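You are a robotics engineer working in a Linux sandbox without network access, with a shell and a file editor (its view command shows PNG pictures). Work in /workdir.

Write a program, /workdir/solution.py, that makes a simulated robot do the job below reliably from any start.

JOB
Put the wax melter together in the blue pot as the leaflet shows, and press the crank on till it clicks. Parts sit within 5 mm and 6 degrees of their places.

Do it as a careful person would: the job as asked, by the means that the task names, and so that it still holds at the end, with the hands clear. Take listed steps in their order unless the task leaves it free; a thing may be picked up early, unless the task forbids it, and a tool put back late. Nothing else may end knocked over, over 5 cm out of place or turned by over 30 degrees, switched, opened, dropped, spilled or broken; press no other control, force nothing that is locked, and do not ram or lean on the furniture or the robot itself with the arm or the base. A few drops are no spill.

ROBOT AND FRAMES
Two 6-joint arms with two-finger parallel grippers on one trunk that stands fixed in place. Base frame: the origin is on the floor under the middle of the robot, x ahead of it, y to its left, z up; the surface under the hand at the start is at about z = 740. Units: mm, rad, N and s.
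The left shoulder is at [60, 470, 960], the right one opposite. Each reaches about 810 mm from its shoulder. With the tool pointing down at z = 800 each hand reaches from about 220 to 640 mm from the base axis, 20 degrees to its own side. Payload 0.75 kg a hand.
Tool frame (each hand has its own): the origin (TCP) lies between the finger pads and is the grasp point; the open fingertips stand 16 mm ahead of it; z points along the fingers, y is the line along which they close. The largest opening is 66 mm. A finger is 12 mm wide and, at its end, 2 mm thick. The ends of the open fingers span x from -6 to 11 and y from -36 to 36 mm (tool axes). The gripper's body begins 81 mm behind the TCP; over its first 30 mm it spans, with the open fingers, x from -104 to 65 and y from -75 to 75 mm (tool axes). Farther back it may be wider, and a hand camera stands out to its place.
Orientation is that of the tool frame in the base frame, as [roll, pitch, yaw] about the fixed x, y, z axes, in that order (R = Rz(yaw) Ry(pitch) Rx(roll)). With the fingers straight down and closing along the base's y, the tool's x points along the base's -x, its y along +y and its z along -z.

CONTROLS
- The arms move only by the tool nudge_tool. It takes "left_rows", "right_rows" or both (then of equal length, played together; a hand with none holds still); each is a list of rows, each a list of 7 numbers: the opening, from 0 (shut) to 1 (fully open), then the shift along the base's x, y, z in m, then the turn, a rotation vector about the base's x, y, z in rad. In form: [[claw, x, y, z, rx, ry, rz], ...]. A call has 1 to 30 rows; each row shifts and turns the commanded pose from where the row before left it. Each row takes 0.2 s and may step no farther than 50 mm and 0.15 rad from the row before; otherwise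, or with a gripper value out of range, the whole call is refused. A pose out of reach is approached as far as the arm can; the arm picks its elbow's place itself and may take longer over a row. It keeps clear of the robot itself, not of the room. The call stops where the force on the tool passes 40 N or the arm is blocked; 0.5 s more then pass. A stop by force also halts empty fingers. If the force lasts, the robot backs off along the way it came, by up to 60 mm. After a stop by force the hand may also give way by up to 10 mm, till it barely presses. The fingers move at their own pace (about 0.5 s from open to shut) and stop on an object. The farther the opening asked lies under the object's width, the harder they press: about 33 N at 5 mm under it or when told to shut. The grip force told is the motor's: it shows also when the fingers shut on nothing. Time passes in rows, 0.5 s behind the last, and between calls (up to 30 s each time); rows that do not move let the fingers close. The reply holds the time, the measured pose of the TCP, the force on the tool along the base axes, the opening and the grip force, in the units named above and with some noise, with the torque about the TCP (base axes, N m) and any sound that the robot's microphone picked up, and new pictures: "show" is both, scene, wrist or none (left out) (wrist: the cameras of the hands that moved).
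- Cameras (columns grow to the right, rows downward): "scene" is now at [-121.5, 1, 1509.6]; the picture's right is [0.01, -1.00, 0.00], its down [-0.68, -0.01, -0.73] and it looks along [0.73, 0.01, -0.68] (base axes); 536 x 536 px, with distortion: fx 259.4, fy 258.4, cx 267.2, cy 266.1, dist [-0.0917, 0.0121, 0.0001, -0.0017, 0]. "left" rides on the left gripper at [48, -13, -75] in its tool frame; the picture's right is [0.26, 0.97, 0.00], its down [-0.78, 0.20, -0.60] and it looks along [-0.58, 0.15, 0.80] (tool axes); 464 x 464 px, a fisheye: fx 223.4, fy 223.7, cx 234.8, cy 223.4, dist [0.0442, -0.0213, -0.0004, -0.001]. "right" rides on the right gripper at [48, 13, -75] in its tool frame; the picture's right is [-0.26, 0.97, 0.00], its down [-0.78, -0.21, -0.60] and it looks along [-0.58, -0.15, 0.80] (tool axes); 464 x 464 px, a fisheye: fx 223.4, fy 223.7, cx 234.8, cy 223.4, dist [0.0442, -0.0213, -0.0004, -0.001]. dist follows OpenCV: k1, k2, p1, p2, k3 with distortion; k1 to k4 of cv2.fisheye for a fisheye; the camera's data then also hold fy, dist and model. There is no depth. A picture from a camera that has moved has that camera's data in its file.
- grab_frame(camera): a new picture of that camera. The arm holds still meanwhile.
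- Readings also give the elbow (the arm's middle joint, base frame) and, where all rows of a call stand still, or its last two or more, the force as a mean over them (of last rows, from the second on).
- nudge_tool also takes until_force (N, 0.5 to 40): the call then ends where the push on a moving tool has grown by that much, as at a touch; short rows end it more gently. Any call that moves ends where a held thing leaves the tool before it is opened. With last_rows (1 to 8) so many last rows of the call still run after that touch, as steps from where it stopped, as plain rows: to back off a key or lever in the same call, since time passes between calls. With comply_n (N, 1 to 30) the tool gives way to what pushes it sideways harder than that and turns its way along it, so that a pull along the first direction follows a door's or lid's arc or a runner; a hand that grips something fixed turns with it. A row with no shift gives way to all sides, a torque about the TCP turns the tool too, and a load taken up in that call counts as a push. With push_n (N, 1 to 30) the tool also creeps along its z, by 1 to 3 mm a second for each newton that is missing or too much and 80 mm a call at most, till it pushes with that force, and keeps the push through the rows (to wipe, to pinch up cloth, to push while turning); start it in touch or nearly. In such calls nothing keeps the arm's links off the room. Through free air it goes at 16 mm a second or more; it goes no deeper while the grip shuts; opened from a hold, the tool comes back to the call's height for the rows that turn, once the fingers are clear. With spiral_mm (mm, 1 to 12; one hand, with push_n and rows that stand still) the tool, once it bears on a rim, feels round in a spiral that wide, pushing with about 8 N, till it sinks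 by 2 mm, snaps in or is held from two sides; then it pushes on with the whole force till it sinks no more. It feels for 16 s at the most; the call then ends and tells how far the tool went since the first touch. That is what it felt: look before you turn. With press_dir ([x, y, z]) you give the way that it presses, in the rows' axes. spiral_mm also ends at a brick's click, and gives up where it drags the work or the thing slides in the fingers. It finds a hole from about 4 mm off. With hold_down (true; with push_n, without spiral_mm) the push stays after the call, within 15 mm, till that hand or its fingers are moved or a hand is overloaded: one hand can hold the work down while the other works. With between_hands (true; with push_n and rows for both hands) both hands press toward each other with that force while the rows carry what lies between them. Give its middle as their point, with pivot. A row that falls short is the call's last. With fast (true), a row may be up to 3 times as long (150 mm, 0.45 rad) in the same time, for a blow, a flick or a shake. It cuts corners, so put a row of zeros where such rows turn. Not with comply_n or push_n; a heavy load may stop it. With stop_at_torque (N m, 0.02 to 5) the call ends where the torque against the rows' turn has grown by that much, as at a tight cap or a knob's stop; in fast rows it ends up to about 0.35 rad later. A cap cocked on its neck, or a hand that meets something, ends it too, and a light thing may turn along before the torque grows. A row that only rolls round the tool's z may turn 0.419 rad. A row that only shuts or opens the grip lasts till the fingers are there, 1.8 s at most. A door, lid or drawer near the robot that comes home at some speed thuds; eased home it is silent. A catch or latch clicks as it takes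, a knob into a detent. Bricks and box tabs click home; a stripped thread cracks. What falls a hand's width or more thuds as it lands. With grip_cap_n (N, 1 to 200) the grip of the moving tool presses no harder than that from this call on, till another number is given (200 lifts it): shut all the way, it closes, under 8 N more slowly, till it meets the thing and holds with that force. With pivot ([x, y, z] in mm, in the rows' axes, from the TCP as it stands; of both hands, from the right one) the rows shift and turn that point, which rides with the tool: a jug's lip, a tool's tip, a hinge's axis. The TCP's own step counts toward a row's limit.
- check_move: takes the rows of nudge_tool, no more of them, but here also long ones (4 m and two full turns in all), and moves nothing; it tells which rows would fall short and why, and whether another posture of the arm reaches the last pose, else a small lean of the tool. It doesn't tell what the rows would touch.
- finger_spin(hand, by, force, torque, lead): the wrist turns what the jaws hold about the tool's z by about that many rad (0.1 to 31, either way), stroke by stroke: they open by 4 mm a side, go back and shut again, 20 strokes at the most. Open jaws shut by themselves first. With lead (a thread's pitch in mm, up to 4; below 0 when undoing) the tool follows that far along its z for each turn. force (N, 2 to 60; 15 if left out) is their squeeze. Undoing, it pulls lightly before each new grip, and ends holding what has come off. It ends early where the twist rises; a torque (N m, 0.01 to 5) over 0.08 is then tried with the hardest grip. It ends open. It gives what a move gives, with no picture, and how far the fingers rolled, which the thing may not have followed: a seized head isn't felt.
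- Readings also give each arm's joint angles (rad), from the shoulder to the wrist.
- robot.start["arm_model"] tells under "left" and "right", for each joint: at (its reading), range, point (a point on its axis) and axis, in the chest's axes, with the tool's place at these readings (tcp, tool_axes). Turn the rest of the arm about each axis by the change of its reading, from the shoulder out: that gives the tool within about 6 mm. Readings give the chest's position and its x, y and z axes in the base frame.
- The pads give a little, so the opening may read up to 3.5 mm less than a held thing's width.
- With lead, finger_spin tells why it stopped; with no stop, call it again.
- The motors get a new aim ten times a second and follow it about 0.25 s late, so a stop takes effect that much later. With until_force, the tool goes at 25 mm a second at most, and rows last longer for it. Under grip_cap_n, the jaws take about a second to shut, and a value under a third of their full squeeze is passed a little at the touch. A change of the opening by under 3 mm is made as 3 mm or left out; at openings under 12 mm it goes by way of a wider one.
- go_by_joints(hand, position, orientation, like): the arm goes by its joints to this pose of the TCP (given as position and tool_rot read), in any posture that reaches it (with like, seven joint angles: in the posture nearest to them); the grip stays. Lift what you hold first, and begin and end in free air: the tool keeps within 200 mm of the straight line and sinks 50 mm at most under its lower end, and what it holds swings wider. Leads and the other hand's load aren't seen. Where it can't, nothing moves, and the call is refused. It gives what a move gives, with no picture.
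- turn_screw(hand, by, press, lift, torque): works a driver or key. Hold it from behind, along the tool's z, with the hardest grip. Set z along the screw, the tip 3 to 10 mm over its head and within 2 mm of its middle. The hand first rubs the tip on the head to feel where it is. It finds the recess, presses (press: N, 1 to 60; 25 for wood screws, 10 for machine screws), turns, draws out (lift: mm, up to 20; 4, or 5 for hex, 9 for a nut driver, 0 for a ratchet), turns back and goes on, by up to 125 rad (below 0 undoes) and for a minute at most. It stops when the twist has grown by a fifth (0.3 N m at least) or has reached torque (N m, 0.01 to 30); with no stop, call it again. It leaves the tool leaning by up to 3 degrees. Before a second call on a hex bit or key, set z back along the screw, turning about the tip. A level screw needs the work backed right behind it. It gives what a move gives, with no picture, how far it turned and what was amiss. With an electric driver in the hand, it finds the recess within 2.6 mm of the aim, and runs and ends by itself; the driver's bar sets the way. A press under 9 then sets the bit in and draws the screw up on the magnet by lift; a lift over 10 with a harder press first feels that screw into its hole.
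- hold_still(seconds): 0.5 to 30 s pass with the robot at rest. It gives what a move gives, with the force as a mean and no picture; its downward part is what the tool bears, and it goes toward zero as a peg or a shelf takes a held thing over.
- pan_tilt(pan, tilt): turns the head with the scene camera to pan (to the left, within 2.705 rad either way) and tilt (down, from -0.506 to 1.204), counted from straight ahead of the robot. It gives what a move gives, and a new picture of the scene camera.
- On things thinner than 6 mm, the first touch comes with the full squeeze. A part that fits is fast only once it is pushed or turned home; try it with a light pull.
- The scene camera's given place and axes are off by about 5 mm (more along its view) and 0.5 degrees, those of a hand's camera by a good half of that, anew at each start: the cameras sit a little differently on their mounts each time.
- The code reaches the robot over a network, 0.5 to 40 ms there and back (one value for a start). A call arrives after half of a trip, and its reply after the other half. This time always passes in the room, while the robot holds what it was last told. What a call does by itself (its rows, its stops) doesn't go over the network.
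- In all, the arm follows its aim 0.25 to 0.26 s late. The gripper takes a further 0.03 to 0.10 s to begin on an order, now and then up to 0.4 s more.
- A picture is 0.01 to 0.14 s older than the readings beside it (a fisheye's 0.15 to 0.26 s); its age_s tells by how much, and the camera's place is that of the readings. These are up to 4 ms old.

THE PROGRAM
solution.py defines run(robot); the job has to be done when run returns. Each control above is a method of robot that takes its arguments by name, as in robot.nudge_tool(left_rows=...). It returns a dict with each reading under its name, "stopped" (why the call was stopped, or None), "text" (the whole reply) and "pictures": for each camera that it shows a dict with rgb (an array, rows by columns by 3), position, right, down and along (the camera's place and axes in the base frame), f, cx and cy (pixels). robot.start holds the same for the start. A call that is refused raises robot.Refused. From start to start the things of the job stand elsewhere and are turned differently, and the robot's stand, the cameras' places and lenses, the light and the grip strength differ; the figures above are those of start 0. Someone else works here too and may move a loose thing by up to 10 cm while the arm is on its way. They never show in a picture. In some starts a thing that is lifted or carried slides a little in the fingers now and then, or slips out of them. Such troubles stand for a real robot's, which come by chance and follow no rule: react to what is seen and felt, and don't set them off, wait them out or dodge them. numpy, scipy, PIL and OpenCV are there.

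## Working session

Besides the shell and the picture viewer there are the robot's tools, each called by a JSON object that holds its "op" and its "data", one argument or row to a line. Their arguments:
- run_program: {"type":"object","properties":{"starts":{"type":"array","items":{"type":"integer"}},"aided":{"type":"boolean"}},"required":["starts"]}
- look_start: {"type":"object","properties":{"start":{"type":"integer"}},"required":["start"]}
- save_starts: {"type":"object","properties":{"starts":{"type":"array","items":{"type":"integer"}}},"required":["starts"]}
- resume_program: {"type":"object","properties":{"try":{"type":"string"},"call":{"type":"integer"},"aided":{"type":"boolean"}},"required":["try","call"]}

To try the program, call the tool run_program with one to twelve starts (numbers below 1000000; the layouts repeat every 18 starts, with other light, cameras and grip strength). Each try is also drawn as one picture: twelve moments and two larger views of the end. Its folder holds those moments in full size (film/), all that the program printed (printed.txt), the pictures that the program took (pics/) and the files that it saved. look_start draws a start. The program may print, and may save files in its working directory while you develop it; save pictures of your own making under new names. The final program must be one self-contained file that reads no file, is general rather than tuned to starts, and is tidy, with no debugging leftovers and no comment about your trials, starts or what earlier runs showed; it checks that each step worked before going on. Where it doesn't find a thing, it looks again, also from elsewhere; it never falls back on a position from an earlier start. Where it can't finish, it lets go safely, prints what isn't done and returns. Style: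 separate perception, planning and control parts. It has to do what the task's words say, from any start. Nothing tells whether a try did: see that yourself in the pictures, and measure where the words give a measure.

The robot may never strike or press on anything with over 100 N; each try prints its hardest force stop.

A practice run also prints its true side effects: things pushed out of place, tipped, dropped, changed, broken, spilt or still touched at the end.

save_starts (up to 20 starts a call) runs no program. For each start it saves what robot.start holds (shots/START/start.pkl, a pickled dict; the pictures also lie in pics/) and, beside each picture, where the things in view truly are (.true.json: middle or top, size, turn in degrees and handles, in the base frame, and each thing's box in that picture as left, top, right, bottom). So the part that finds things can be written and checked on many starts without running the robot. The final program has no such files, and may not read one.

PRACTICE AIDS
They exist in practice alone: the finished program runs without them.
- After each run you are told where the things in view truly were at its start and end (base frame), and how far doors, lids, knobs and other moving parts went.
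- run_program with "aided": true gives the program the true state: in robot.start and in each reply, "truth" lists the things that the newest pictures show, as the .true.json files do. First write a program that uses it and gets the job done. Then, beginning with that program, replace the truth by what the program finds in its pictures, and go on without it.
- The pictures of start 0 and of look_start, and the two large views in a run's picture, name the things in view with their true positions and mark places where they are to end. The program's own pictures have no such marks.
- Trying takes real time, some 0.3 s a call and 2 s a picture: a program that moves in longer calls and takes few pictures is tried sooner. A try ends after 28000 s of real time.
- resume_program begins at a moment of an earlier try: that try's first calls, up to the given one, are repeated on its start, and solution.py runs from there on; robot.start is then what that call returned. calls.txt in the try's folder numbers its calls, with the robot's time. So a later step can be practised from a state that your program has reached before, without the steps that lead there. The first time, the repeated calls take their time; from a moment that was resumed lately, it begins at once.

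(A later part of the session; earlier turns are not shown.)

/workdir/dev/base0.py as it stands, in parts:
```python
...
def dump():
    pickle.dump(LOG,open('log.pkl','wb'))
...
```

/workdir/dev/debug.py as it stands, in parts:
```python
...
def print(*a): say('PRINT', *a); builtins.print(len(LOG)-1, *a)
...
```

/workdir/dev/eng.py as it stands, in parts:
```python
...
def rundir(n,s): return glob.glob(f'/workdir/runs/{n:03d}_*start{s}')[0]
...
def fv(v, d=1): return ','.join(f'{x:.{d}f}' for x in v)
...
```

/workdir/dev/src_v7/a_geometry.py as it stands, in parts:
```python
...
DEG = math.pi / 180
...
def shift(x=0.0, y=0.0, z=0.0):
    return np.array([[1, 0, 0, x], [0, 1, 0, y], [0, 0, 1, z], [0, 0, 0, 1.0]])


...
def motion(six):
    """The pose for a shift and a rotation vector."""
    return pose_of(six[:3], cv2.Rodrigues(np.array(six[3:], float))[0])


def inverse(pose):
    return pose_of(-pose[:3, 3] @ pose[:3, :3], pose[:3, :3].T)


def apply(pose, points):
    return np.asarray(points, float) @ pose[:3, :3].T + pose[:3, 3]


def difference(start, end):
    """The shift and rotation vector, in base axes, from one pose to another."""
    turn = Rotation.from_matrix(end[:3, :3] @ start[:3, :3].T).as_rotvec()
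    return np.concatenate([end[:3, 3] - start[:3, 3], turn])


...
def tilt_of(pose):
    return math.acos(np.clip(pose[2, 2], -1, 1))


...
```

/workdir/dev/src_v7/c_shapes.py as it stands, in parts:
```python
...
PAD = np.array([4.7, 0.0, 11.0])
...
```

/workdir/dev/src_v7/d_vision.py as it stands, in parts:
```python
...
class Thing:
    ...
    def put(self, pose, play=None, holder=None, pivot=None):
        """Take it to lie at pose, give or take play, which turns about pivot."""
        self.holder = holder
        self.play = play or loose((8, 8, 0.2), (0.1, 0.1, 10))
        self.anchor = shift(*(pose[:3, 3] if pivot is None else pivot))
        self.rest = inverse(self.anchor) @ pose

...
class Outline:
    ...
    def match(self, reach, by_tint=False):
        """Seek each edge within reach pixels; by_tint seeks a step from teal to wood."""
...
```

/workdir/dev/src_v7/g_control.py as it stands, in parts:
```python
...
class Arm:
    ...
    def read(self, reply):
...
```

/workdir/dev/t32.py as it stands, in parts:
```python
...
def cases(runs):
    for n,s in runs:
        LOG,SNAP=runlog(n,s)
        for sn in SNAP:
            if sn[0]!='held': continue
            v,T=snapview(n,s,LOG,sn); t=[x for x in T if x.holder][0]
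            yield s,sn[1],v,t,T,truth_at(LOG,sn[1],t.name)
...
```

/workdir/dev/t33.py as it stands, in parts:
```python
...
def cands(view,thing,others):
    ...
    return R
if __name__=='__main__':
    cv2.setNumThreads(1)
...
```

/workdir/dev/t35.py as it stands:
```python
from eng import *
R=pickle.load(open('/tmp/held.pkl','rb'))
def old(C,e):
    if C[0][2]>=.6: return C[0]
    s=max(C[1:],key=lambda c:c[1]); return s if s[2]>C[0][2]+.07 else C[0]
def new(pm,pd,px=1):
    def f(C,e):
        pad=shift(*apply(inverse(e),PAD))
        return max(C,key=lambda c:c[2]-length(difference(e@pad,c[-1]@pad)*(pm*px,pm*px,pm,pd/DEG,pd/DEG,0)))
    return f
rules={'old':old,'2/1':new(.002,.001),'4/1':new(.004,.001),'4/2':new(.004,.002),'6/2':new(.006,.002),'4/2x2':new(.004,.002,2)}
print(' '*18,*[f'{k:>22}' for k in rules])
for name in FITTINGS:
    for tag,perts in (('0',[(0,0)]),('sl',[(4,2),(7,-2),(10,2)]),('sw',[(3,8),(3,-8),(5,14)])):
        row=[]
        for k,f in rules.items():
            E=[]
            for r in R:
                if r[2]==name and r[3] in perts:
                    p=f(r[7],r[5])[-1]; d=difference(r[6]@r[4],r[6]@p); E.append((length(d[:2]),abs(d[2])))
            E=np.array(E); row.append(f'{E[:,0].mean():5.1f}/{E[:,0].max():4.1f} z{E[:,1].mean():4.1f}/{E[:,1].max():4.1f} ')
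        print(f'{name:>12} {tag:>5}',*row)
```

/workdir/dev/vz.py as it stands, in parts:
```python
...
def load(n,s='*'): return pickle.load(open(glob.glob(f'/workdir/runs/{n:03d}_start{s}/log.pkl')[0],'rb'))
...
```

{"op": "run_program", "data": {
  "starts": [122,127,66,39,131,132,133,134,135,136],
  "aided": true
}}

```text
start 122: the program ran to its end; ended at 780 s after 441 calls; force stops 0; side effects: none; picture: runs/026_start122/film.png
truly, at the start (base frame, mm): water pot middle [434.0, -24.0, 807.0], turned 92.0 degrees; trivet middle [328.0, 242.0, 751.0], turned -90.0 degrees; wax pot middle [466.0, 306.0, 791.0], turned -90.0 degrees; stirrer middle [289.0, -264.0, 820.0], turned -90.0 degrees; melter lid middle [428.0, -274.0, 766.0], turned -90.0 degrees; wax strainer middle [464.0, 181.0, 760.0], turned -47.0 degrees; stopper middle [313.0, 352.0, 755.0], turned -90.0 degrees; dial thermometer middle [289.0, -355.0, 784.0], turned -90.0 degrees; crank middle [442.0, -384.0, 762.0], turned -90.0 degrees; stirrer block middle [289.0, -294.0, 760.0], turned -90.0 degrees; pot tray middle [398.0, 270.0, 746.0], turned -90.0 degrees; lid tray middle [384.0, -309.0, 746.0], turned -90.0 degrees; melter leaflet middle [724.0, -39.0, 873.0], turned -105.0 degrees
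truly, at the end (base frame, mm): water pot middle [437.0, -24.0, 807.0], turned 83.0 degrees; wax pot middle [449.0, -27.0, 807.0], turned -137.0 degrees; stirrer middle [450.0, -27.0, 835.0], turned -98.0 degrees; melter lid middle [431.0, -25.0, 870.0], turned 82.0 degrees; wax strainer middle [445.0, -61.0, 855.0], turned -95.0 degrees; stopper middle [446.0, -61.0, 874.0], turned 171.0 degrees; dial thermometer middle [455.0, 10.0, 848.0], turned 82.0 degrees; crank middle [477.0, -32.0, 914.0], turned 81.0 degrees; stirrer block middle [289.0, -295.0, 760.0], turned -90.0 degrees; lid tray middle [384.0, -309.0, 746.0], turned -90.0 degrees; pot tray middle [398.0, 270.0, 746.0], turned -90.0 degrees
98 ! ['stopped in row 4 (left hand): the held thing left the tool; the commanded pose is now the measured one']
98 Trying again, as a move was cut short (stopped in row 4 (left hand): the held thing left the tool; the commanded pose is now the measured one).
246 lowered strainer False off 2.0,-3.5,15.7,-0.9,-0.6,-0.1
335 lowered thermometer False off 4.0,2.3,47.1,1.8,-0.2,-0.1
397 ! ['heard: snap']
437 The wax melter is put together.
441 clock 779.9 cpu 130 wall 983

start 127: the program ran to its end; ended at 835 s after 441 calls; force stops 0; side effects: none; picture: runs/026_start127/film.png
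truly, at the start (base frame, mm): water pot middle [459.0, -23.0, 807.0], turned -129.0 degrees; trivet middle [328.0, 242.0, 751.0], turned -90.0 degrees; wax pot middle [466.0, 306.0, 791.0], turned -90.0 degrees; stirrer middle [289.0, -265.0, 820.0], turned -92.0 degrees; melter lid middle [427.0, -280.0, 766.0], turned -92.0 degrees; wax strainer middle [479.0, 177.0, 760.0], turned -166.0 degrees; stopper middle [313.0, 352.0, 755.0], turned -90.0 degrees; dial thermometer middle [285.0, -355.0, 784.0], turned -92.0 degrees; crank middle [437.0, -391.0, 762.0], turned -92.0 degrees; stirrer block middle [287.0, -294.0, 760.0], turned -92.0 degrees; pot tray middle [398.0, 270.0, 746.0], turned -90.0 degrees; lid tray middle [382.0, -313.0, 746.0], turned -92.0 degrees
truly, at the end (base frame, mm): water pot middle [460.0, -25.0, 807.0], turned -138.0 degrees; wax pot middle [453.0, -18.0, 807.0], turned -158.0 degrees; melter lid middle [465.0, -32.0, 870.0], turned -137.0 degrees; wax strainer middle [477.0, 6.0, 855.0], turned 93.0 degrees; stopper middle [478.0, 5.0, 874.0], turned 150.0 degrees; dial thermometer middle [425.0, -44.0, 848.0], turned -137.0 degrees; crank middle [435.0, 3.0, 914.0], turned -139.0 degrees; stirrer block middle [286.0, -296.0, 760.0], turned -92.0 degrees; lid tray middle [382.0, -313.0, 746.0], turned -92.0 degrees; pot tray middle [398.0, 270.0, 746.0], turned -90.0 degrees
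348 Trying again, as the crank is no longer where it was.
396 ! ['heard: snap']
437 The wax melter is put together.
441 clock 835.2 cpu 422 wall 1355

start 66: the program ran to its end; ended at 858 s after 495 calls; force stops 0; side effects: none; picture: runs/026_start66/film.png
truly, at the start (base frame, mm): water pot middle [568.0, -17.0, 807.0], turned -61.0 degrees; trivet middle [428.0, 242.0, 751.0], turned -90.0 degrees; wax pot middle [566.0, 306.0, 791.0], turned -90.0 degrees; stirrer middle [401.0, -275.0, 820.0], turned -88.0 degrees; melter lid middle [540.0, -282.0, 766.0], turned -88.0 degrees; wax strainer middle [531.0, 178.0, 760.0], turned 87.0 degrees; stopper middle [413.0, 352.0, 755.0], turned -90.0 degrees; dial thermometer middle [404.0, -366.0, 784.0], turned -89.0 degrees; crank middle [558.0, -400.0, 753.0], turned -162.0 degrees; stirrer block middle [402.0, -305.0, 760.0], turned -88.0 degrees; lid tray middle [497.0, -318.0, 746.0], turned -88.0 degrees; pot tray middle [498.0, 270.0, 746.0], turned -90.0 degrees
truly, at the end (base frame, mm): water pot middle [572.0, -18.0, 807.0], turned -62.0 degrees; trivet middle [564.0, -26.0, 752.0], turned -62.0 degrees; wax pot middle [564.0, -23.0, 807.0], turned -102.0 degrees; stirrer middle [564.0, -23.0, 835.0], turned -59.0 degrees; melter lid middle [581.0, -13.0, 870.0], turned -61.0 degrees; wax strainer middle [549.0, 7.0, 855.0], turned 44.0 degrees; stopper middle [549.0, 6.0, 874.0], turned -133.0 degrees; dial thermometer middle [582.0, -57.0, 848.0], turned -62.0 degrees; crank middle [540.0, -36.0, 914.0], turned -61.0 degrees; stirrer block middle [401.0, -306.0, 760.0], turned -89.0 degrees; lid tray middle [497.0, -318.0, 746.0], turned -88.0 degrees
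256 ! ['stopped in row 6 (left hand): the held thing left the tool; the commanded pose is now the measured one']
256 Trying again, as a move was cut short (stopped in row 6 (left hand): the held thing left the tool; the commanded pose is now the measured one).
447 ! ['heard: snap']
492 The wax melter is put together.
495 clock 858.2 cpu 147 wall 1042

start 39: the program ran to its end; ended at 806 s after 445 calls; force stops 0; side effects: none; picture: runs/026_start39/film.png
truly, at the start (base frame, mm): water pot middle [478.0, -15.0, 807.0], turned 67.0 degrees; trivet middle [370.0, 259.0, 751.0], turned -96.0 degrees; wax pot middle [513.0, 309.0, 791.0], turned -96.0 degrees; stirrer middle [343.0, -265.0, 820.0], turned -93.0 degrees; melter lid middle [481.0, -282.0, 766.0], turned -93.0 degrees; wax strainer middle [488.0, 199.0, 760.0], turned 138.0 degrees; stopper middle [366.0, 370.0, 755.0], turned -96.0 degrees; dial thermometer middle [339.0, -356.0, 784.0], turned -93.0 degrees; crank middle [465.0, -377.0, 753.0], turned -130.0 degrees; stirrer block middle [342.0, -295.0, 760.0], turned -93.0 degrees; lid tray middle [436.0, -315.0, 746.0], turned -93.0 degrees; pot tray middle [442.0, 280.0, 746.0], turned -96.0 degrees
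truly, at the end (base frame, mm): water pot middle [479.0, -15.0, 807.0], turned 69.0 degrees; wax pot middle [490.0, -19.0, 807.0], turned -164.0 degrees; stirrer middle [490.0, -19.0, 835.0], turned -111.0 degrees; melter lid middle [473.0, -12.0, 870.0], turned 69.0 degrees; wax strainer middle [479.0, -50.0, 855.0], turned 49.0 degrees; stopper middle [479.0, -51.0, 874.0], turned -162.0 degrees; dial thermometer middle [505.0, 17.0, 848.0], turned 68.0 degrees; crank middle [516.0, -28.0, 914.0], turned 70.0 degrees; stirrer block middle [342.0, -295.0, 760.0], turned -92.0 degrees; lid tray middle [436.0, -315.0, 746.0], turned -93.0 degrees; pot tray middle [442.0, 280.0, 746.0], turned -96.0 degrees
401 ! ['heard: snap']
442 The wax melter is put together.
445 clock 806.0 cpu 133 wall 991

start 131: the program ran to its end; ended at 809 s after 449 calls; force stops 0; side effects: none; picture: runs/026_start131/film.png
truly, at the start (base frame, mm): water pot middle [497.0, -23.0, 807.0], turned 89.0 degrees; trivet middle [374.0, 243.0, 751.0], turned -101.0 degrees; wax pot middle [522.0, 280.0, 791.0], turned -101.0 degrees; stirrer middle [344.0, -262.0, 820.0], turned -93.0 degrees; melter lid middle [482.0, -278.0, 766.0], turned -93.0 degrees; wax strainer middle [522.0, 164.0, 760.0], turned -101.0 degrees; stopper middle [380.0, 354.0, 755.0], turned -101.0 degrees; dial thermometer middle [340.0, -353.0, 784.0], turned -93.0 degrees; crank middle [465.0, -389.0, 753.0], turned 157.0 degrees; pot tray middle [448.0, 258.0, 746.0], turned -101.0 degrees; stirrer block middle [342.0, -292.0, 760.0], turned -93.0 degrees; lid tray middle [437.0, -311.0, 746.0], turned -93.0 degrees
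truly, at the end (base frame, mm): water pot middle [500.0, -23.0, 807.0], turned 88.0 degrees; wax pot middle [511.0, -25.0, 807.0], turned -149.0 degrees; stirrer middle [512.0, -25.0, 835.0], turned -91.0 degrees; melter lid middle [493.0, -24.0, 871.0], turned 87.0 degrees; wax strainer middle [511.0, -59.0, 855.0], turned -168.0 degrees; stopper middle [511.0, -59.0, 874.0], turned -169.0 degrees; dial thermometer middle [514.0, 13.0, 848.0], turned 88.0 degrees; crank middle [540.0, -26.0, 914.0], turned 89.0 degrees; stirrer block middle [341.0, -293.0, 760.0], turned -93.0 degrees; lid tray middle [437.0, -311.0, 746.0], turned -93.0 degrees; pot tray middle [448.0, 258.0, 746.0], turned -101.0 degrees
403 ! ['heard: snap']
445 The wax melter is put together.
449 clock 808.7 cpu 199 wall 1081

start 132: the program ran to its end; ended at 773 s after 438 calls; force stops 0; side effects: none; picture: runs/026_start132/film.png
truly, at the start (base frame, mm): water pot middle [505.0, -27.0, 807.0], turned 2.0 degrees; trivet middle [397.0, 203.0, 751.0], turned -89.0 degrees; wax pot middle [534.0, 270.0, 791.0], turned -89.0 degrees; stirrer middle [342.0, -286.0, 820.0], turned -84.0 degrees; melter lid middle [481.0, -282.0, 766.0], turned -84.0 degrees; wax strainer middle [597.0, 153.0, 760.0], turned -10.0 degrees; stopper middle [380.0, 313.0, 755.0], turned -89.0 degrees; dial thermometer middle [352.0, -377.0, 784.0], turned -84.0 degrees; crank middle [507.0, -390.0, 762.0], turned -84.0 degrees; stirrer block middle [345.0, -316.0, 760.0], turned -84.0 degrees; lid tray middle [441.0, -322.0, 746.0], turned -84.0 degrees; pot tray middle [467.0, 233.0, 746.0], turned -89.0 degrees; melter leaflet middle [762.0, -10.0, 873.0], turned -93.0 degrees
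truly, at the end (base frame, mm): water pot middle [510.0, -28.0, 807.0], turned -6.0 degrees; trivet middle [509.0, -41.0, 752.0], turned -6.0 degrees; wax pot middle [510.0, -39.0, 807.0], turned -92.0 degrees; stirrer middle [510.0, -40.0, 835.0], turned -6.0 degrees; melter lid middle [511.0, -21.0, 870.0], turned -5.0 degrees; wax strainer middle [477.0, -37.0, 855.0], turned 7.0 degrees; stopper middle [477.0, -37.0, 874.0], turned -49.0 degrees; crank middle [507.0, -67.0, 914.0], turned -5.0 degrees; stirrer block middle [345.0, -317.0, 760.0], turned -84.0 degrees; lid tray middle [441.0, -322.0, 746.0], turned -84.0 degrees; pot tray middle [467.0, 233.0, 746.0], turned -89.0 degrees
264 Trying again, as the stopper is no longer where it was.
391 ! ['heard: snap']
434 The wax melter is put together.
438 clock 772.8 cpu 120 wall 955

start 133: the program ran to its end; ended at 839 s after 464 calls; force stops 0; side effects: none; picture: runs/026_start133/film.png
truly, at the start (base frame, mm): water pot middle [447.0, 8.0, 807.0], turned -94.0 degrees; trivet middle [327.0, 241.0, 751.0], turned -91.0 degrees; wax pot middle [466.0, 302.0, 791.0], turned -91.0 degrees; stirrer middle [299.0, -276.0, 820.0], turned -87.0 degrees; melter lid middle [438.0, -279.0, 766.0], turned -87.0 degrees; wax strainer middle [442.0, 184.0, 760.0], turned -106.0 degrees; stopper middle [315.0, 351.0, 755.0], turned -91.0 degrees; dial thermometer middle [304.0, -367.0, 784.0], turned -87.0 degrees; crank middle [487.0, -396.0, 753.0], turned 176.0 degrees; pot tray middle [398.0, 267.0, 746.0], turned -91.0 degrees; stirrer block middle [300.0, -306.0, 760.0], turned -87.0 degrees; lid tray middle [396.0, -316.0, 746.0], turned -87.0 degrees; melter leaflet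 middle [708.0, 12.0, 873.0], turned -91.0 degrees
truly, at the end (base frame, mm): water pot middle [447.0, 11.0, 807.0], turned -89.0 degrees; wax pot middle [436.0, 10.0, 807.0], turned -111.0 degrees; melter lid middle [454.0, 11.0, 870.0], turned -89.0 degrees; wax strainer middle [434.0, 44.0, 855.0], turned -150.0 degrees; stopper middle [435.0, 43.0, 874.0], turned -159.0 degrees; dial thermometer middle [436.0, -28.0, 848.0], turned -89.0 degrees; crank middle [407.0, 10.0, 914.0], turned -90.0 degrees; pot tray middle [398.0, 267.0, 746.0], turned -91.0 degrees; stirrer block middle [299.0, -308.0, 760.0], turned -87.0 degrees; lid tray middle [396.0, -317.0, 746.0], turned -87.0 degrees
419 ! ['heard: snap']
461 The wax melter is put together.
464 clock 838.8 cpu 142 wall 1050

start 134: the program ran to its end; ended at 741 s after 419 calls; force stops 0; side effects: none; picture: runs/026_start134/film.png
truly, at the start (base frame, mm): water pot middle [559.0, -75.0, 807.0], turned -85.0 degrees; trivet middle [438.0, 166.0, 751.0], turned -85.0 degrees; wax pot middle [569.0, 243.0, 791.0], turned -85.0 degrees; stirrer middle [388.0, -327.0, 820.0], turned -88.0 degrees; melter lid middle [527.0, -334.0, 766.0], turned -88.0 degrees; wax strainer middle [582.0, 111.0, 760.0], turned 128.0 degrees; stopper middle [413.0, 275.0, 755.0], turned -85.0 degrees; dial thermometer middle [391.0, -418.0, 784.0], turned -88.0 degrees; crank middle [545.0, -443.0, 762.0], turned -88.0 degrees; pot tray middle [505.0, 201.0, 746.0], turned -85.0 degrees; stirrer block middle [389.0, -357.0, 760.0], turned -88.0 degrees; lid tray middle [484.0, -370.0, 746.0], turned -88.0 degrees
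truly, at the end (base frame, mm): water pot middle [564.0, -76.0, 807.0], turned -79.0 degrees; wax pot middle [553.0, -77.0, 807.0], turned -146.0 degrees; stirrer middle [552.0, -76.0, 835.0], turned -79.0 degrees; melter lid middle [571.0, -73.0, 870.0], turned -80.0 degrees; wax strainer middle [548.0, -43.0, 855.0], turned 91.0 degrees; stopper middle [548.0, -44.0, 874.0], turned -142.0 degrees; dial thermometer middle [559.0, -114.0, 848.0], turned -79.0 degrees; crank middle [526.0, -81.0, 914.0], turned -79.0 degrees; stirrer block middle [389.0, -358.0, 760.0], turned -88.0 degrees; lid tray middle [484.0, -370.0, 746.0], turned -88.0 degrees
371 ! ['heard: snap']
415 The wax melter is put together.
419 clock 740.8 cpu 116 wall 913

start 135: the program ran to its end; ended at 815 s after 466 calls; force stops 0; side effects: none; picture: runs/026_start135/film.png
truly, at the start (base frame, mm): water pot middle [553.0, -33.0, 807.0], turned -178.0 degrees; trivet middle [436.0, 210.0, 751.0], turned -91.0 degrees; wax pot middle [576.0, 272.0, 791.0], turned -91.0 degrees; stirrer middle [403.0, -265.0, 820.0], turned -90.0 degrees; melter lid middle [542.0, -275.0, 766.0], turned -90.0 degrees; wax strainer middle [596.0, 158.0, 760.0], turned -91.0 degrees; stopper middle [423.0, 321.0, 755.0], turned -91.0 degrees; dial thermometer middle [404.0, -356.0, 784.0], turned -90.0 degrees; crank middle [571.0, -384.0, 753.0], turned -116.0 degrees; pot tray middle [507.0, 237.0, 746.0], turned -91.0 degrees; stirrer block middle [403.0, -295.0, 760.0], turned -90.0 degrees; lid tray middle [498.0, -310.0, 746.0], turned -90.0 degrees
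truly, at the end (base frame, mm): water pot middle [554.0, -34.0, 807.0], turned -179.0 degrees; wax pot middle [555.0, -23.0, 807.0], turned -66.0 degrees; stirrer middle [555.0, -22.0, 835.0], turned 180.0 degrees; melter lid middle [555.0, -41.0, 870.0], turned 180.0 degrees; wax strainer middle [590.0, -22.0, 855.0], turned -68.0 degrees; stopper middle [590.0, -23.0, 874.0], turned -91.0 degrees; dial thermometer middle [516.0, -21.0, 848.0], turned -179.0 degrees; crank middle [555.0, 6.0, 914.0], turned -180.0 degrees; stirrer block middle [401.0, -297.0, 760.0], turned -89.0 degrees; lid tray middle [498.0, -310.0, 746.0], turned -90.0 degrees; pot tray middle [507.0, 237.0, 746.0], turned -91.0 degrees
175 lowered stirrer False off 12.1,-2.2,11.0,1.3,-1.5,-1.0
420 ! ['heard: snap']
462 The wax melter is put together.
466 clock 814.8 cpu 133 wall 998

start 136: the program ran to its end; ended at 797 s after 458 calls; force stops 0; side effects: none; picture: runs/026_start136/film.png
truly, at the start (base frame, mm): water pot middle [495.0, -13.0, 807.0], turned 129.0 degrees; trivet middle [378.0, 242.0, 751.0], turned -90.0 degrees; wax pot middle [516.0, 306.0, 791.0], turned -90.0 degrees; stirrer middle [326.0, -268.0, 820.0], turned -90.0 degrees; melter lid middle [465.0, -278.0, 766.0], turned -90.0 degrees; wax strainer middle [493.0, 195.0, 760.0], turned -142.0 degrees; stopper middle [363.0, 352.0, 755.0], turned -90.0 degrees; dial thermometer middle [327.0, -359.0, 784.0], turned -90.0 degrees; crank middle [480.0, -388.0, 762.0], turned -90.0 degrees; pot tray middle [448.0, 270.0, 746.0], turned -90.0 degrees; stirrer block middle [326.0, -298.0, 760.0], turned -90.0 degrees; lid tray middle [421.0, -313.0, 746.0], turned -90.0 degrees
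truly, at the end (base frame, mm): water pot middle [500.0, -15.0, 807.0], turned 140.0 degrees; wax pot middle [508.0, -7.0, 807.0], turned -107.0 degrees; stirrer middle [509.0, -6.0, 835.0], turned -40.0 degrees; melter lid middle [497.0, -21.0, 870.0], turned 140.0 degrees; wax strainer middle [534.0, -28.0, 855.0], turned -138.0 degrees; stopper middle [535.0, -27.0, 874.0], turned -108.0 degrees; dial thermometer middle [480.0, 19.0, 848.0], turned 140.0 degrees; crank middle [527.0, 14.0, 914.0], turned 138.0 degrees; stirrer block middle [325.0, -299.0, 760.0], turned -90.0 degrees; lid tray middle [421.0, -313.0, 746.0], turned -90.0 degrees; pot tray middle [448.0, 270.0, 746.0], turned -90.0 degrees
336 Trying again, as the thermometer has turned.
407 ! ['heard: snap']
454 The wax melter is put together.
458 clock 796.6 cpu 119 wall 960
```

```bash
cd /workdir; f(){ awk -v a=$2 -v b=$3 '$1>=a && $1<=b' runs/026_start$1/trace.txt | grep -v -E "see (pot|wax pot) " | cut -c1-150 | sed 's/ bias [^ ]*//; s/ eq [^ ]*//'; echo; }; f 122 238 250 | grep -v ' \. '; f 122 322 340| grep -v ' \. '; f 135 163 188; f 136 308 352 | grep -v -E ' \. |see lid'; python3 - <<'E'
import glob,re,numpy as np,collections
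for pat in ('runs/02[01]_*','runs/026_*'):
    D=collections.defaultdict(list)
    for f in glob.glob(pat+'/trace.txt'):
        for l in open(f):
            m=re.match(r'(\d+) held (.*?) (\d\.\d\d) shift (\S+) turn (\S+) \((\S+) y(\S+) t(\S+)\) T\[(\S+) y(\S+) t(\S+)\]',l)
            if m and float(m[11])<30:
                D[m[2]].append((float(m[6].split(',')[2])-float(m[9].split(',')[2]),abs(float(m[8])-float(m[11]))))
    print(pat)
    for k,v in D.items(): v=np.array(v); print('  ',k,len(v),'z',v[:,0].mean().round(1),v[:,0].std().round(1),v[:,0].min().round(1),v[:,0].max().round(1),'tilt',v[:,1].mean().round(1),v[:,1].max().round(1))
E
```

```text
241 held strainer 0.82 shift -0.2,-0.3,-0.8 turn 0.8,-0.5,0.0 (302.2,-39.6,878.8 y-50.8 t0.9) T[298.0,-41.0,876 y-8 t1]
241   see lid 0.80 (308.5,-5.4,849.9 y173.1 t0.3) T[303.9,-7.3,848 y173 t0]
245 enter True off 1.4,-2.3,-3.7
246 PRINT lowered strainer False off 2.0,-3.5,15.7,-0.9,-0.6,-0.1
250 held strainer 0.83 shift 0.0,-0.0,-0.3 turn 0.2,-0.1,0.0 (305.1,-40.3,877.8 y-50.6 t0.3) T[301.0,-42.0,874 y-8 t1]
250   see lid 0.82 (309.0,-7.1,850.0 y173.7 t0.4) T[304.9,-8.3,848 y173 t0]

324 grip -> 28.3 33.1
329 held thermometer 0.70 shift 1.2,1.3,-0.9 turn 0.1,4.9,-0.0 (312.4,20.5,887.2 y173.3 t5.3) T[310.0,24.0,886 y174 t1]
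329   dial (312.4,20.5,887.2 y173.0 t5.3) T[310.0,24.0,886 y174 t1]
329   see lid 0.88 (307.6,-6.5,847.7 y172.8 t0.2) T[303.9,-8.3,848 y173 t0]
329   see stopper 0.83 (303.8,-40.2,862.6 y-96.8 t0.2) T[301.0,-42.0,863 y-97 t0]
334 enter True off 0.3,1.7,-5.0
335 PRINT lowered thermometer False off 4.0,2.3,47.1,1.8,-0.2,-0.1
338 held thermometer 0.69 shift -1.2,0.5,0.8 turn 1.3,-6.0,-0.3 (315.5,38.8,890.5 y173.3 t6.3) T[311.0,33.0,889 y175 t5]
338   dial (315.5,38.8,890.5 y174.2 t6.3) T[311.0,33.0,889 y175 t5]
338   see lid 0.86 (306.6,-7.6,847.7 y173.2 t0.1) T[302.9,-9.3,848 y173 t0]
338   see stopper 0.83 (303.0,-41.3,862.8 y-96.5 t0.2) T[300.0,-43.0,863 y-97 t0]

163    . r slide<put_in at 404.6,-256.9,912.7 e -1.0,-0.1,-2.6 F 1,1,-4 w 6.9
164    . r slide<travel at 406.8,-255.6,1019.1 e 2.2,1.3,-2.0 F 1,0,-4 w 6.9
165    . r swing<travel at 399.3,-14.9,1020.8 e 0.2,1.6,-0.3 F -2,-3,-1 w 6.9
166    . r slide<travel at 397.2,-17.7,933.6 e -1.9,-1.2,-2.3 F -3,-3,1 w 6.9
167 held stirrer 0.70 shift 8.7,2.7,12.3 turn 1.2,-10.9,0.2 (405.4,-21.8,794.0 y-91.3 t11.0) T[393.0,-19.0,803 y-95 t1]
168    . r slide<settle at 412.7,-25.9,934.5 e 3.0,-1.0,2.7 F -10,-12,-3 w 6.9
169    . r creep<settle at 410.7,-25.8,929.7 e -0.0,-0.6,-2.0 F -10,-10,-3 w 6.9
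170    . r creep<settle at 411.6,-24.9,937.6 e 0.8,0.2,5.9 F -4,-5,-4 w 6.9
171    . r creep<settle at 410.8,-24.9,927.8 e -0.4,-0.2,-3.9 F -8,-8,-0 w 6.9
172    . r creep<settle at 411.7,-24.1,935.6 e 0.4,0.6,3.9 F -4,-4,-3 w 6.9
173    . r creep<enter at 411.9,-23.7,921.0 e -0.1,0.1,-5.7 F -5,-6,-1 w 6.9
173 enter True off -0.8,-0.4,-6.6
174    . r slide<sink at 410.5,-25.6,917.2 e -0.4,-1.3,6.8 F 9,9,7 w 6.9
175    . r slide<sink at 418.1,-30.6,913.9 e 8.2,-5.7,14.1 F 7,2,18 w 6.9
175 PRINT lowered stirrer False off 12.1,-2.2,11.0,1.3,-1.5,-1.0
176    . r slide<travel at 416.1,-32.4,1003.8 e -2.0,-1.7,-8.3 F 0,0,-4 w 6.9
177    . r swing<travel at 410.3,-25.9,1011.1 e 0.5,-1.0,-1.1 F -9,-10,-6 w 6.9
178    . r slide<travel at 409.9,-22.8,948.7 e 0.2,2.1,2.9 F -8,-8,-3 w 6.9
179 held stirrer 0.72 shift -11.2,-3.4,-11.3 turn -1.0,17.2,4.4 (373.2,-3.8,827.8 y-95.2 t17.1) T[392.0,-17.0,813 y-94 t17]
180    . r slide<sink at 406.2,-19.9,939.7 e 2.1,-0.3,-0.3 F 12,14,1 w 6.9
181    . r slide<sink at 399.1,-15.7,931.4 e 0.7,0.7,0.3 F 10,14,-0 w 6.9
182    . r slide<settle at 398.9,-16.1,920.3 e 0.5,0.3,-0.8 F 10,12,0 w 6.9
183    . r creep<enter at 398.8,-15.7,915.9 e -0.1,0.5,-0.2 F -8,-11,-2 w 6.9
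184    . r creep<enter at 399.8,-14.8,909.1 e 0.3,0.7,-1.0 F -8,-12,-3 w 6.9
184 enter True off 0.0,0.5,-8.0
185    . r slide<sink at 399.9,-15.3,897.8 e 0.8,0.3,-1.3 F 9,13,-2 w 6.9
186    . r slide<sink at 399.6,-15.7,893.5 e 1.2,0.7,4.4 F 7,10,1 w 6.9
186 lowered stirrer True off 1.0,1.0,1.4,0.1,0.1,0.0
188    . r slide<back_off at 400.3,-14.3,935.0 e 0.5,1.1,1.4 F 2,2,-4 w 20.8

311   see stopper 0.73 (359.9,-28.4,863.0 y-20.2 t0.2) T[356.0,-28.0,864 y-22 t2]
311   see stopper 0.73 (359.9,-28.4,863.0 y-20.2 t0.2) T[356.0,-28.0,864 y-22 t2]
311   lean stopper (360.2,-28.6,863.1 y-20.2 t2.0) T[356.0,-28.0,864 y-22 t2]
311 CHECK stopper 0.0
312 PLAN stopper right cost 0.2 lean 0 q 0.99,0.71,1.03,-0.04,1.40,1.32 > 0.99,0.71,1.03,-0.04,1.40,1.32 goal (359.4,-28.3,863.0 y-20.2 t0.0)
316   see stopper 0.72 (359.8,-28.5,863.3 y-20.9 t0.3) T[356.0,-28.0,864 y-22 t2]
317 grip -> 0.0 19.5
331   see stopper 0.72 (359.5,-28.4,863.1 y-20.9 t0.1) T[356.0,-28.0,863 y-21 t0]
331   see stopper 0.72 (359.5,-28.4,863.2 y-20.9 t0.2) T[356.0,-28.0,863 y-21 t0]
331   lean stopper (360.8,-28.6,862.6 y-20.9 t4.7) T[356.0,-28.0,863 y-21 t0]
331 CHECK stopper 0.0
331 PLAN thermometer right cost 2.5 lean 0 q 0.42,0.16,2.29,-0.05,0.73,-0.66 > 1.12,0.79,0.94,-0.04,1.41,1.86 goal (308.1,22.1,812.7 y-134.1 t0.0)
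336   see thermometer 0.62 (326.9,-360.7,749.2 y-29.3 t2.2) T[327.0,-359.0,748 y0 t1]
336   dial (326.9,-360.7,749.2 y-0.3 t2.2) T[327.0,-359.0,748 y0 t1]
336 PRINT Trying again, as the thermometer has turned.
336 PLAN thermometer right cost 2.6 lean 0 q 0.42,0.16,2.28,-0.04,0.74,-1.17 > 1.12,0.79,0.94,-0.04,1.41,1.86 goal (308.1,22.1,812.7 y-134.1 t0.0)
340   see thermometer 0.63 (326.3,-360.7,749.2 y-0.3 t2.4) T[327.0,-359.0,748 y0 t1]
340   dial (326.3,-360.7,749.2 y-0.5 t2.4) T[327.0,-359.0,748 y0 t1]
345 grip -> 28.4 25.0
351 held thermometer 0.67 shift -0.4,0.3,0.2 turn 0.4,0.5,0.0 (306.9,25.3,891.5 y-133.9 t0.8) T[304.0,24.0,891 y-133 t2]
351   dial (306.9,25.3,891.5 y-134.0 t0.8) T[304.0,24.0,891 y-133 t2]
351   see stopper 0.64 (359.9,-28.1,862.9 y-21.0 t0.3) T[356.0,-28.0,863 y-21 t0]

runs/02[01]_*
   trivet 21 z 3.0 3.7 -0.2 17.2 tilt 0.6 2.6
   wax pot 22 z 3.8 1.1 2.4 6.0 tilt 0.3 0.8
   stirrer 22 z 1.1 1.2 -0.5 3.3 tilt 0.4 0.9
   lid 20 z 1.3 1.2 -0.7 4.1 tilt 0.4 0.7
   strainer 20 z 1.3 1.1 -0.5 3.4 tilt 0.6 1.2
   stopper 20 z 0.3 1.0 -2.0 2.1 tilt 0.6 1.4
   thermometer 20 z 0.9 1.7 -1.8 4.2 tilt 1.1 2.5
   crank 34 z 2.3 3.0 -0.5 12.8 tilt 0.8 2.1
runs/026_*
   trivet 10 z 3.4 2.6 0.5 8.4 tilt 0.4 0.7
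   wax pot 10 z 4.1 0.9 1.8 5.0 tilt 0.4 0.9
   stirrer 12 z 0.6 5.5 -9.0 14.8 tilt 1.2 10.0
   lid 10 z 1.3 0.9 -0.9 2.6 tilt 0.3 0.5
   strainer 11 z 1.8 1.3 -0.4 3.8 tilt 0.5 1.0
   stopper 10 z -0.0 1.4 -3.1 1.7 tilt 2.0 15.2
   thermometer 11 z 0.9 1.1 -1.0 3.2 tilt 1.5 4.3
   crank 15 z 1.8 1.8 -0.5 5.9 tilt 0.7 2.6
```

```bash
cd /workdir/dev && cat > t37.py <<'E'
from t33 import *
import re
def work2(ns):
    n,s=ns; R=[]; H={}
    for l in open(rundir(n,s)+'/trace.txt'):
        m=re.match(r'(\d+) held (.*?) (\d\.\d\d) shift (\S+) turn (\S+)',l)
        if m: H[int(m[1])]=np.array(m[4].split(','),float),np.array(m[5].split(','),float)*DEG
    for s,c,v,t,T,tr in cases([(n,s)]):
        sh,tu=H[c]; d=shift(*(PAD+sh))@motion(np.pad(tu,(3,0)))@shift(*-PAD); e=inverse(d)@t.pose
        t.put(e,holder=v.hand); R.append((n,s,c,t.name,tr,e,v.tool,cands(v,t,T)))
    return R
if __name__=='__main__':
    cv2.setNumThreads(1)
    runs=[(int(d[14:17]),int(d.split('start')[1])) for d in sorted(glob.glob('/workdir/runs/02[56]_*'))]
    with mp.Pool(2) as p: R=sum(p.map(work2,runs,1),[])
    pickle.dump(R,open('/tmp/real.pkl','wb'))
E
OMP_NUM_THREADS=1 OPENBLAS_NUM_THREADS=1 timeout 570 python3 t37.py; cat > t38.py <<'E'
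from eng import *
R=pickle.load(open('/tmp/real.pkl','rb')); print(len(R))
for n,s,c,name,tr,e,tool,C in R:
    b=max(C[1:],key=lambda c:c[2])
    if b[2]>C[0][2]+.02:
        pad=shift(*apply(inverse(e),PAD))
        d=lambda c:f"{c[2]:.2f} [{fv(difference(e@pad,c[-1]@pad)/(1,1,1,DEG,DEG,DEG))}] z{(tool@c[-1])[2,3]:.0f} t{tilt_of(tool@c[-1])/DEG:.1f}"
        print(n,s,c,name,'plain',d(C[0]),'| best',d(b),'| true',tr['foot_top_z'][0],tr['tilt'])
E
python3 t38.py
```

```text
162
25 120 357 thermometer plain 0.63 [-0.5,-0.9,-1.1,-0.6,-1.4,-0.0] z893 t1.5 | best 0.65 [-0.0,-0.6,-1.8,-0.3,-1.5,-0.0] z893 t1.6 | true 890.0 2
25 122 91 trivet plain 0.58 [1.4,0.1,1.0,1.5,-3.3,-0.1] z841 t3.5 | best 0.89 [-0.3,0.5,3.2,-0.1,-4.0,-0.1] z839 t3.8 | true 831.0 3
25 122 357 thermometer plain 0.52 [2.0,0.3,2.2,0.1,-0.8,-0.2] z886 t1.2 | best 0.72 [0.2,-0.2,8.4,0.1,-0.4,-0.1] z880 t0.8 | true 880.0 1
25 122 367 thermometer plain 0.65 [-0.7,-0.1,0.7,-0.0,-0.1,-0.0] z892 t22.1 | best 0.69 [-3.0,-1.0,5.1,0.9,27.6,-0.0] z886 t13.6 | true 882.0 14
25 122 376 thermometer plain 0.65 [-0.5,-0.5,0.7,-0.0,-0.1,-0.2] z893 t22.1 | best 0.78 [-1.7,-1.2,2.8,0.3,29.8,-0.1] z889 t14.4 | true 883.0 15
25 122 386 thermometer plain 0.53 [1.8,1.2,1.3,-0.0,-0.2,0.1] z892 t20.6 | best 0.72 [-2.2,-0.6,7.7,1.0,32.8,-0.5] z886 t17.7 | true 880.0 22
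25 122 416 thermometer plain 0.65 [-0.8,-0.1,0.1,-0.3,3.4,0.3] z890 t3.1 | best 0.76 [-0.7,0.7,-2.7,-1.0,11.0,1.3] z893 t10.8 | true 890.0 10
25 126 283 stopper plain 0.71 [-0.8,-0.5,0.2,0.2,0.9,-0.1] z884 t1.0 | best 0.74 [-0.5,-0.7,-0.4,0.3,1.1,-0.0] z884 t1.2 | true 883.0 1
25 127 125 wax pot plain 0.29 [-1.9,-1.6,2.2,-0.6,-0.3,-0.0] z845 t0.4 | best 0.67 [2.5,-1.7,10.3,2.8,-1.0,0.0] z834 t3.1 | true 826.0 5
25 130 205 stirrer plain 0.70 [-1.2,-0.9,0.3,-0.2,0.6,2.0] z763 t0.7 | best 0.72 [1.7,-0.2,1.9,0.3,-2.4,0.7] z761 t2.3 | true 764.0 0
25 130 349 thermometer plain 0.65 [-0.8,-0.1,0.7,-0.3,0.5,0.0] z890 t0.4 | best 0.67 [0.2,0.2,-0.4,-0.8,2.8,0.1] z891 t2.8 | true 891.0 1
25 91 88 trivet plain 0.53 [2.0,0.2,2.6,-0.1,-1.8,-0.3] z840 t1.7 | best 0.83 [-0.5,0.3,3.0,0.0,-3.1,-0.1] z839 t2.9 | true 835.0 3
25 91 194 stirrer plain 0.73 [-0.2,0.4,-0.1,-0.1,0.5,0.1] z764 t0.9 | best 0.75 [-3.2,1.0,4.6,0.0,1.8,-0.2] z759 t2.2 | true 764.0 0
26 122 338 thermometer plain 0.61 [0.3,0.7,-0.6,0.3,0.9,-0.2] z891 t0.8 | best 0.69 [-1.3,0.5,1.0,1.4,-5.8,-0.3] z890 t6.2 | true 889.0 5
26 127 369 crank plain 0.73 [0.2,0.4,-1.8,-1.0,-0.2,-0.8] z927 t1.0 | best 0.78 [-0.8,-0.0,-0.7,-0.4,-2.1,-0.4] z926 t2.1 | true 921.0 2
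26 131 168 stirrer plain 0.72 [1.0,0.3,0.3,-0.2,0.5,2.6] z812 t0.3 | best 0.75 [-0.4,-0.2,9.2,0.0,0.2,2.5] z803 t0.1 | true 809.0 0
26 132 330 thermometer plain 0.62 [-0.7,-0.7,0.7,-0.7,1.2,0.1] z891 t1.5 | best 0.70 [0.3,-0.7,1.0,-0.5,5.5,0.1] z891 t5.6 | true 889.0 1
26 133 371 crank plain 0.68 [0.8,1.1,-1.1,1.0,0.6,-1.0] z924 t1.2 | best 0.75 [0.2,0.8,-0.1,1.3,0.2,-1.8] z923 t1.3 | true 923.0 1
26 134 317 thermometer plain 0.67 [0.8,-0.6,-0.1,-0.1,0.9,0.1] z889 t0.7 | best 0.70 [1.6,-0.2,-1.0,-0.5,3.4,0.1] z890 t3.3 | true 890.0 1
26 135 167 stirrer plain 0.62 [1.2,0.3,-0.8,-0.3,-0.2,-0.3] z805 t0.1 | best 0.70 [8.7,2.7,12.2,1.3,-11.1,0.4] z794 t11.1 | true 803.0 1
26 135 179 stirrer plain 0.57 [1.5,-0.8,-0.1,-0.7,0.4,2.5] z811 t0.9 | best 0.72 [-11.2,-3.4,-11.3,-1.0,17.2,4.5] z828 t17.1 | true 813.0 17
26 135 284 stopper plain 0.67 [0.1,-0.1,-0.0,0.3,0.2,-0.3] z887 t0.6 | best 0.69 [0.1,-0.1,0.0,0.2,1.7,-0.2] z887 t2.0 | true 889.0 0
26 135 392 crank plain 0.76 [0.8,0.3,-0.8,0.2,-0.4,-1.4] z927 t0.2 | best 0.79 [0.0,0.2,0.0,0.5,-2.8,-1.4] z926 t2.4 | true 923.0 2
26 39 164 stirrer plain 0.72 [0.5,-0.1,0.2,0.1,0.1,4.9] z804 t0.3 | best 0.74 [2.0,0.5,-1.8,0.3,-0.7,4.5] z806 t0.6 | true 804.0 0
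26 39 268 stopper plain 0.63 [-1.0,-0.0,0.4,0.0,-0.6,-0.0] z890 t0.9 | best 0.68 [-0.0,0.3,5.1,-0.3,-14.7,-0.2] z886 t15.0 | true 889.0 0
26 66 93 trivet plain 0.55 [0.7,-0.9,1.3,-0.1,-1.8,-0.4] z843 t2.0 | best 0.82 [0.2,-0.4,4.4,-0.2,-4.4,0.1] z839 t4.6 | true 831.0 5
26 66 136 wax pot plain 0.45 [-2.0,0.9,1.3,-0.8,-1.0,0.0] z843 t1.3 | best 0.71 [-0.3,0.8,6.6,-1.1,0.5,-1.6] z837 t1.3 | true 832.0 2
26 66 318 stopper plain 0.73 [-0.9,0.0,0.0,0.4,-0.3,-0.0] z888 t0.5 | best 0.75 [-0.6,-0.0,-0.6,0.5,-0.1,-0.0] z888 t0.5 | true 886.0 0
```

```bash
cd /workdir/dev && python3 - <<'E'
s=open('t35.py').read()
a=s.index('def new'); b=s.index("print(' '*18")
s=s[:a]+'''def new(m,pd):
    def f(C,e): return max(C,key=lambda c:c[2]+(m if c[0] is None else -pd*abs(c[0])))
    return f
rules={'old':old,'.025':new(.025,0),'.07/2':new(.07,.002),'.09/0':new(.09,0),'.09/1':new(.09,.001),'.12/0':new(.12,0)}
'''+s[b:]
open('t39.py','w').write(s)
E
python3 t39.py | grep -v -E "trivet|wax pot|lid"
```

```text
                                      old                   .025                  .07/2                  .09/0                  .09/1                  .12/0
     stirrer     0   0.4/ 2.4 z 0.8/ 1.7    0.4/ 2.4 z 1.3/ 4.9    0.4/ 2.4 z 0.9/ 3.0    0.4/ 2.4 z 0.9/ 3.0    0.4/ 2.4 z 0.9/ 3.0    0.4/ 2.4 z 0.8/ 1.7 
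     stirrer    sl   1.8/ 5.0 z 6.2/10.8    1.3/ 5.2 z 3.4/ 9.0    1.2/ 3.7 z 4.6/10.8    1.3/ 3.7 z 4.8/10.8    1.3/ 3.7 z 5.0/10.8    1.4/ 4.5 z 5.0/10.8 
     stirrer    sw   5.5/32.0 z 4.1/ 9.4    1.4/ 9.7 z 4.2/ 9.1    3.3/31.0 z 4.3/ 9.1    2.6/29.7 z 4.1/ 9.1    3.8/31.0 z 4.2/ 9.1    4.7/31.0 z 4.2/ 9.3 
    strainer     0   0.1/ 0.1 z 0.0/ 0.1    0.1/ 0.1 z 0.0/ 0.1    0.1/ 0.1 z 0.0/ 0.1    0.1/ 0.1 z 0.0/ 0.1    0.1/ 0.1 z 0.0/ 0.1    0.1/ 0.1 z 0.0/ 0.1 
    strainer    sl   0.8/ 7.9 z 0.5/ 6.9    0.3/ 0.8 z 0.2/ 0.4    0.2/ 0.6 z 0.1/ 0.4    0.3/ 0.8 z 0.2/ 0.4    0.3/ 0.8 z 0.2/ 0.4    0.3/ 0.8 z 0.2/ 0.4 
    strainer    sw   0.8/ 8.2 z 0.6/ 5.4    0.4/ 0.7 z 0.2/ 0.4    0.5/ 0.9 z 0.2/ 0.4    0.4/ 0.7 z 0.2/ 0.4    0.4/ 0.7 z 0.2/ 0.4    0.4/ 0.7 z 0.2/ 0.4 
     stopper     0   0.1/ 0.4 z 0.2/ 0.6    0.1/ 0.2 z 0.2/ 0.3    0.1/ 0.4 z 0.2/ 0.6    0.1/ 0.4 z 0.2/ 0.6    0.1/ 0.4 z 0.2/ 0.6    0.1/ 0.4 z 0.2/ 0.6 
     stopper    sl   0.3/ 1.1 z 0.5/ 1.9    0.4/ 1.6 z 0.6/ 1.9    0.4/ 1.1 z 0.5/ 1.9    0.4/ 1.6 z 0.6/ 1.9    0.4/ 1.6 z 0.6/ 1.9    0.8/ 3.5 z 1.1/ 5.0 
     stopper    sw   0.9/ 2.7 z 1.4/ 5.0    0.5/ 2.7 z 0.4/ 1.4    0.6/ 2.7 z 0.8/ 3.8    0.7/ 2.7 z 0.8/ 3.8    0.8/ 2.7 z 1.1/ 3.8    1.2/ 2.7 z 1.6/ 3.8 
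 thermometer     0   0.1/ 0.2 z 0.1/ 0.5    0.1/ 0.2 z 0.1/ 0.5    0.1/ 0.2 z 0.1/ 0.5    0.1/ 0.2 z 0.1/ 0.5    0.1/ 0.2 z 0.1/ 0.5    0.1/ 0.2 z 0.1/ 0.5 
 thermometer    sl   8.4/33.7 z 2.8/11.4    1.2/ 5.7 z 0.5/ 1.5    1.2/ 5.7 z 0.5/ 1.5    1.2/ 5.7 z 0.6/ 3.4    1.2/ 5.7 z 0.6/ 3.4    1.2/ 5.7 z 0.6/ 3.4 
 thermometer    sw  10.6/31.4 z 2.9/ 8.4    1.7/ 7.9 z 0.5/ 1.2    2.9/ 8.7 z 0.7/ 3.0    3.2/ 8.7 z 0.8/ 3.0    3.2/ 8.7 z 0.8/ 3.0    4.5/15.0 z 1.1/ 3.6 
       crank     0   0.2/ 1.0 z 0.2/ 1.7    0.2/ 1.0 z 0.2/ 1.7    0.2/ 1.0 z 0.2/ 1.7    0.2/ 1.0 z 0.2/ 1.7    0.2/ 1.0 z 0.2/ 1.7    0.2/ 1.0 z 0.2/ 1.7 
       crank    sl   1.2/ 4.1 z 2.8/ 9.7    0.7/ 5.0 z 0.5/ 3.6    0.7/ 3.0 z 0.9/ 8.8    0.7/ 3.0 z 0.9/ 8.8    0.7/ 3.0 z 0.9/ 8.8    0.7/ 3.1 z 1.0/ 8.8 
       crank    sw   0.8/ 3.0 z 0.9/ 2.4    0.1/ 0.3 z 0.1/ 0.3    0.3/ 2.7 z 0.3/ 2.3    0.3/ 2.7 z 0.3/ 2.3    0.3/ 2.7 z 0.3/ 2.3    0.4/ 2.7 z 0.3/ 2.3 
```

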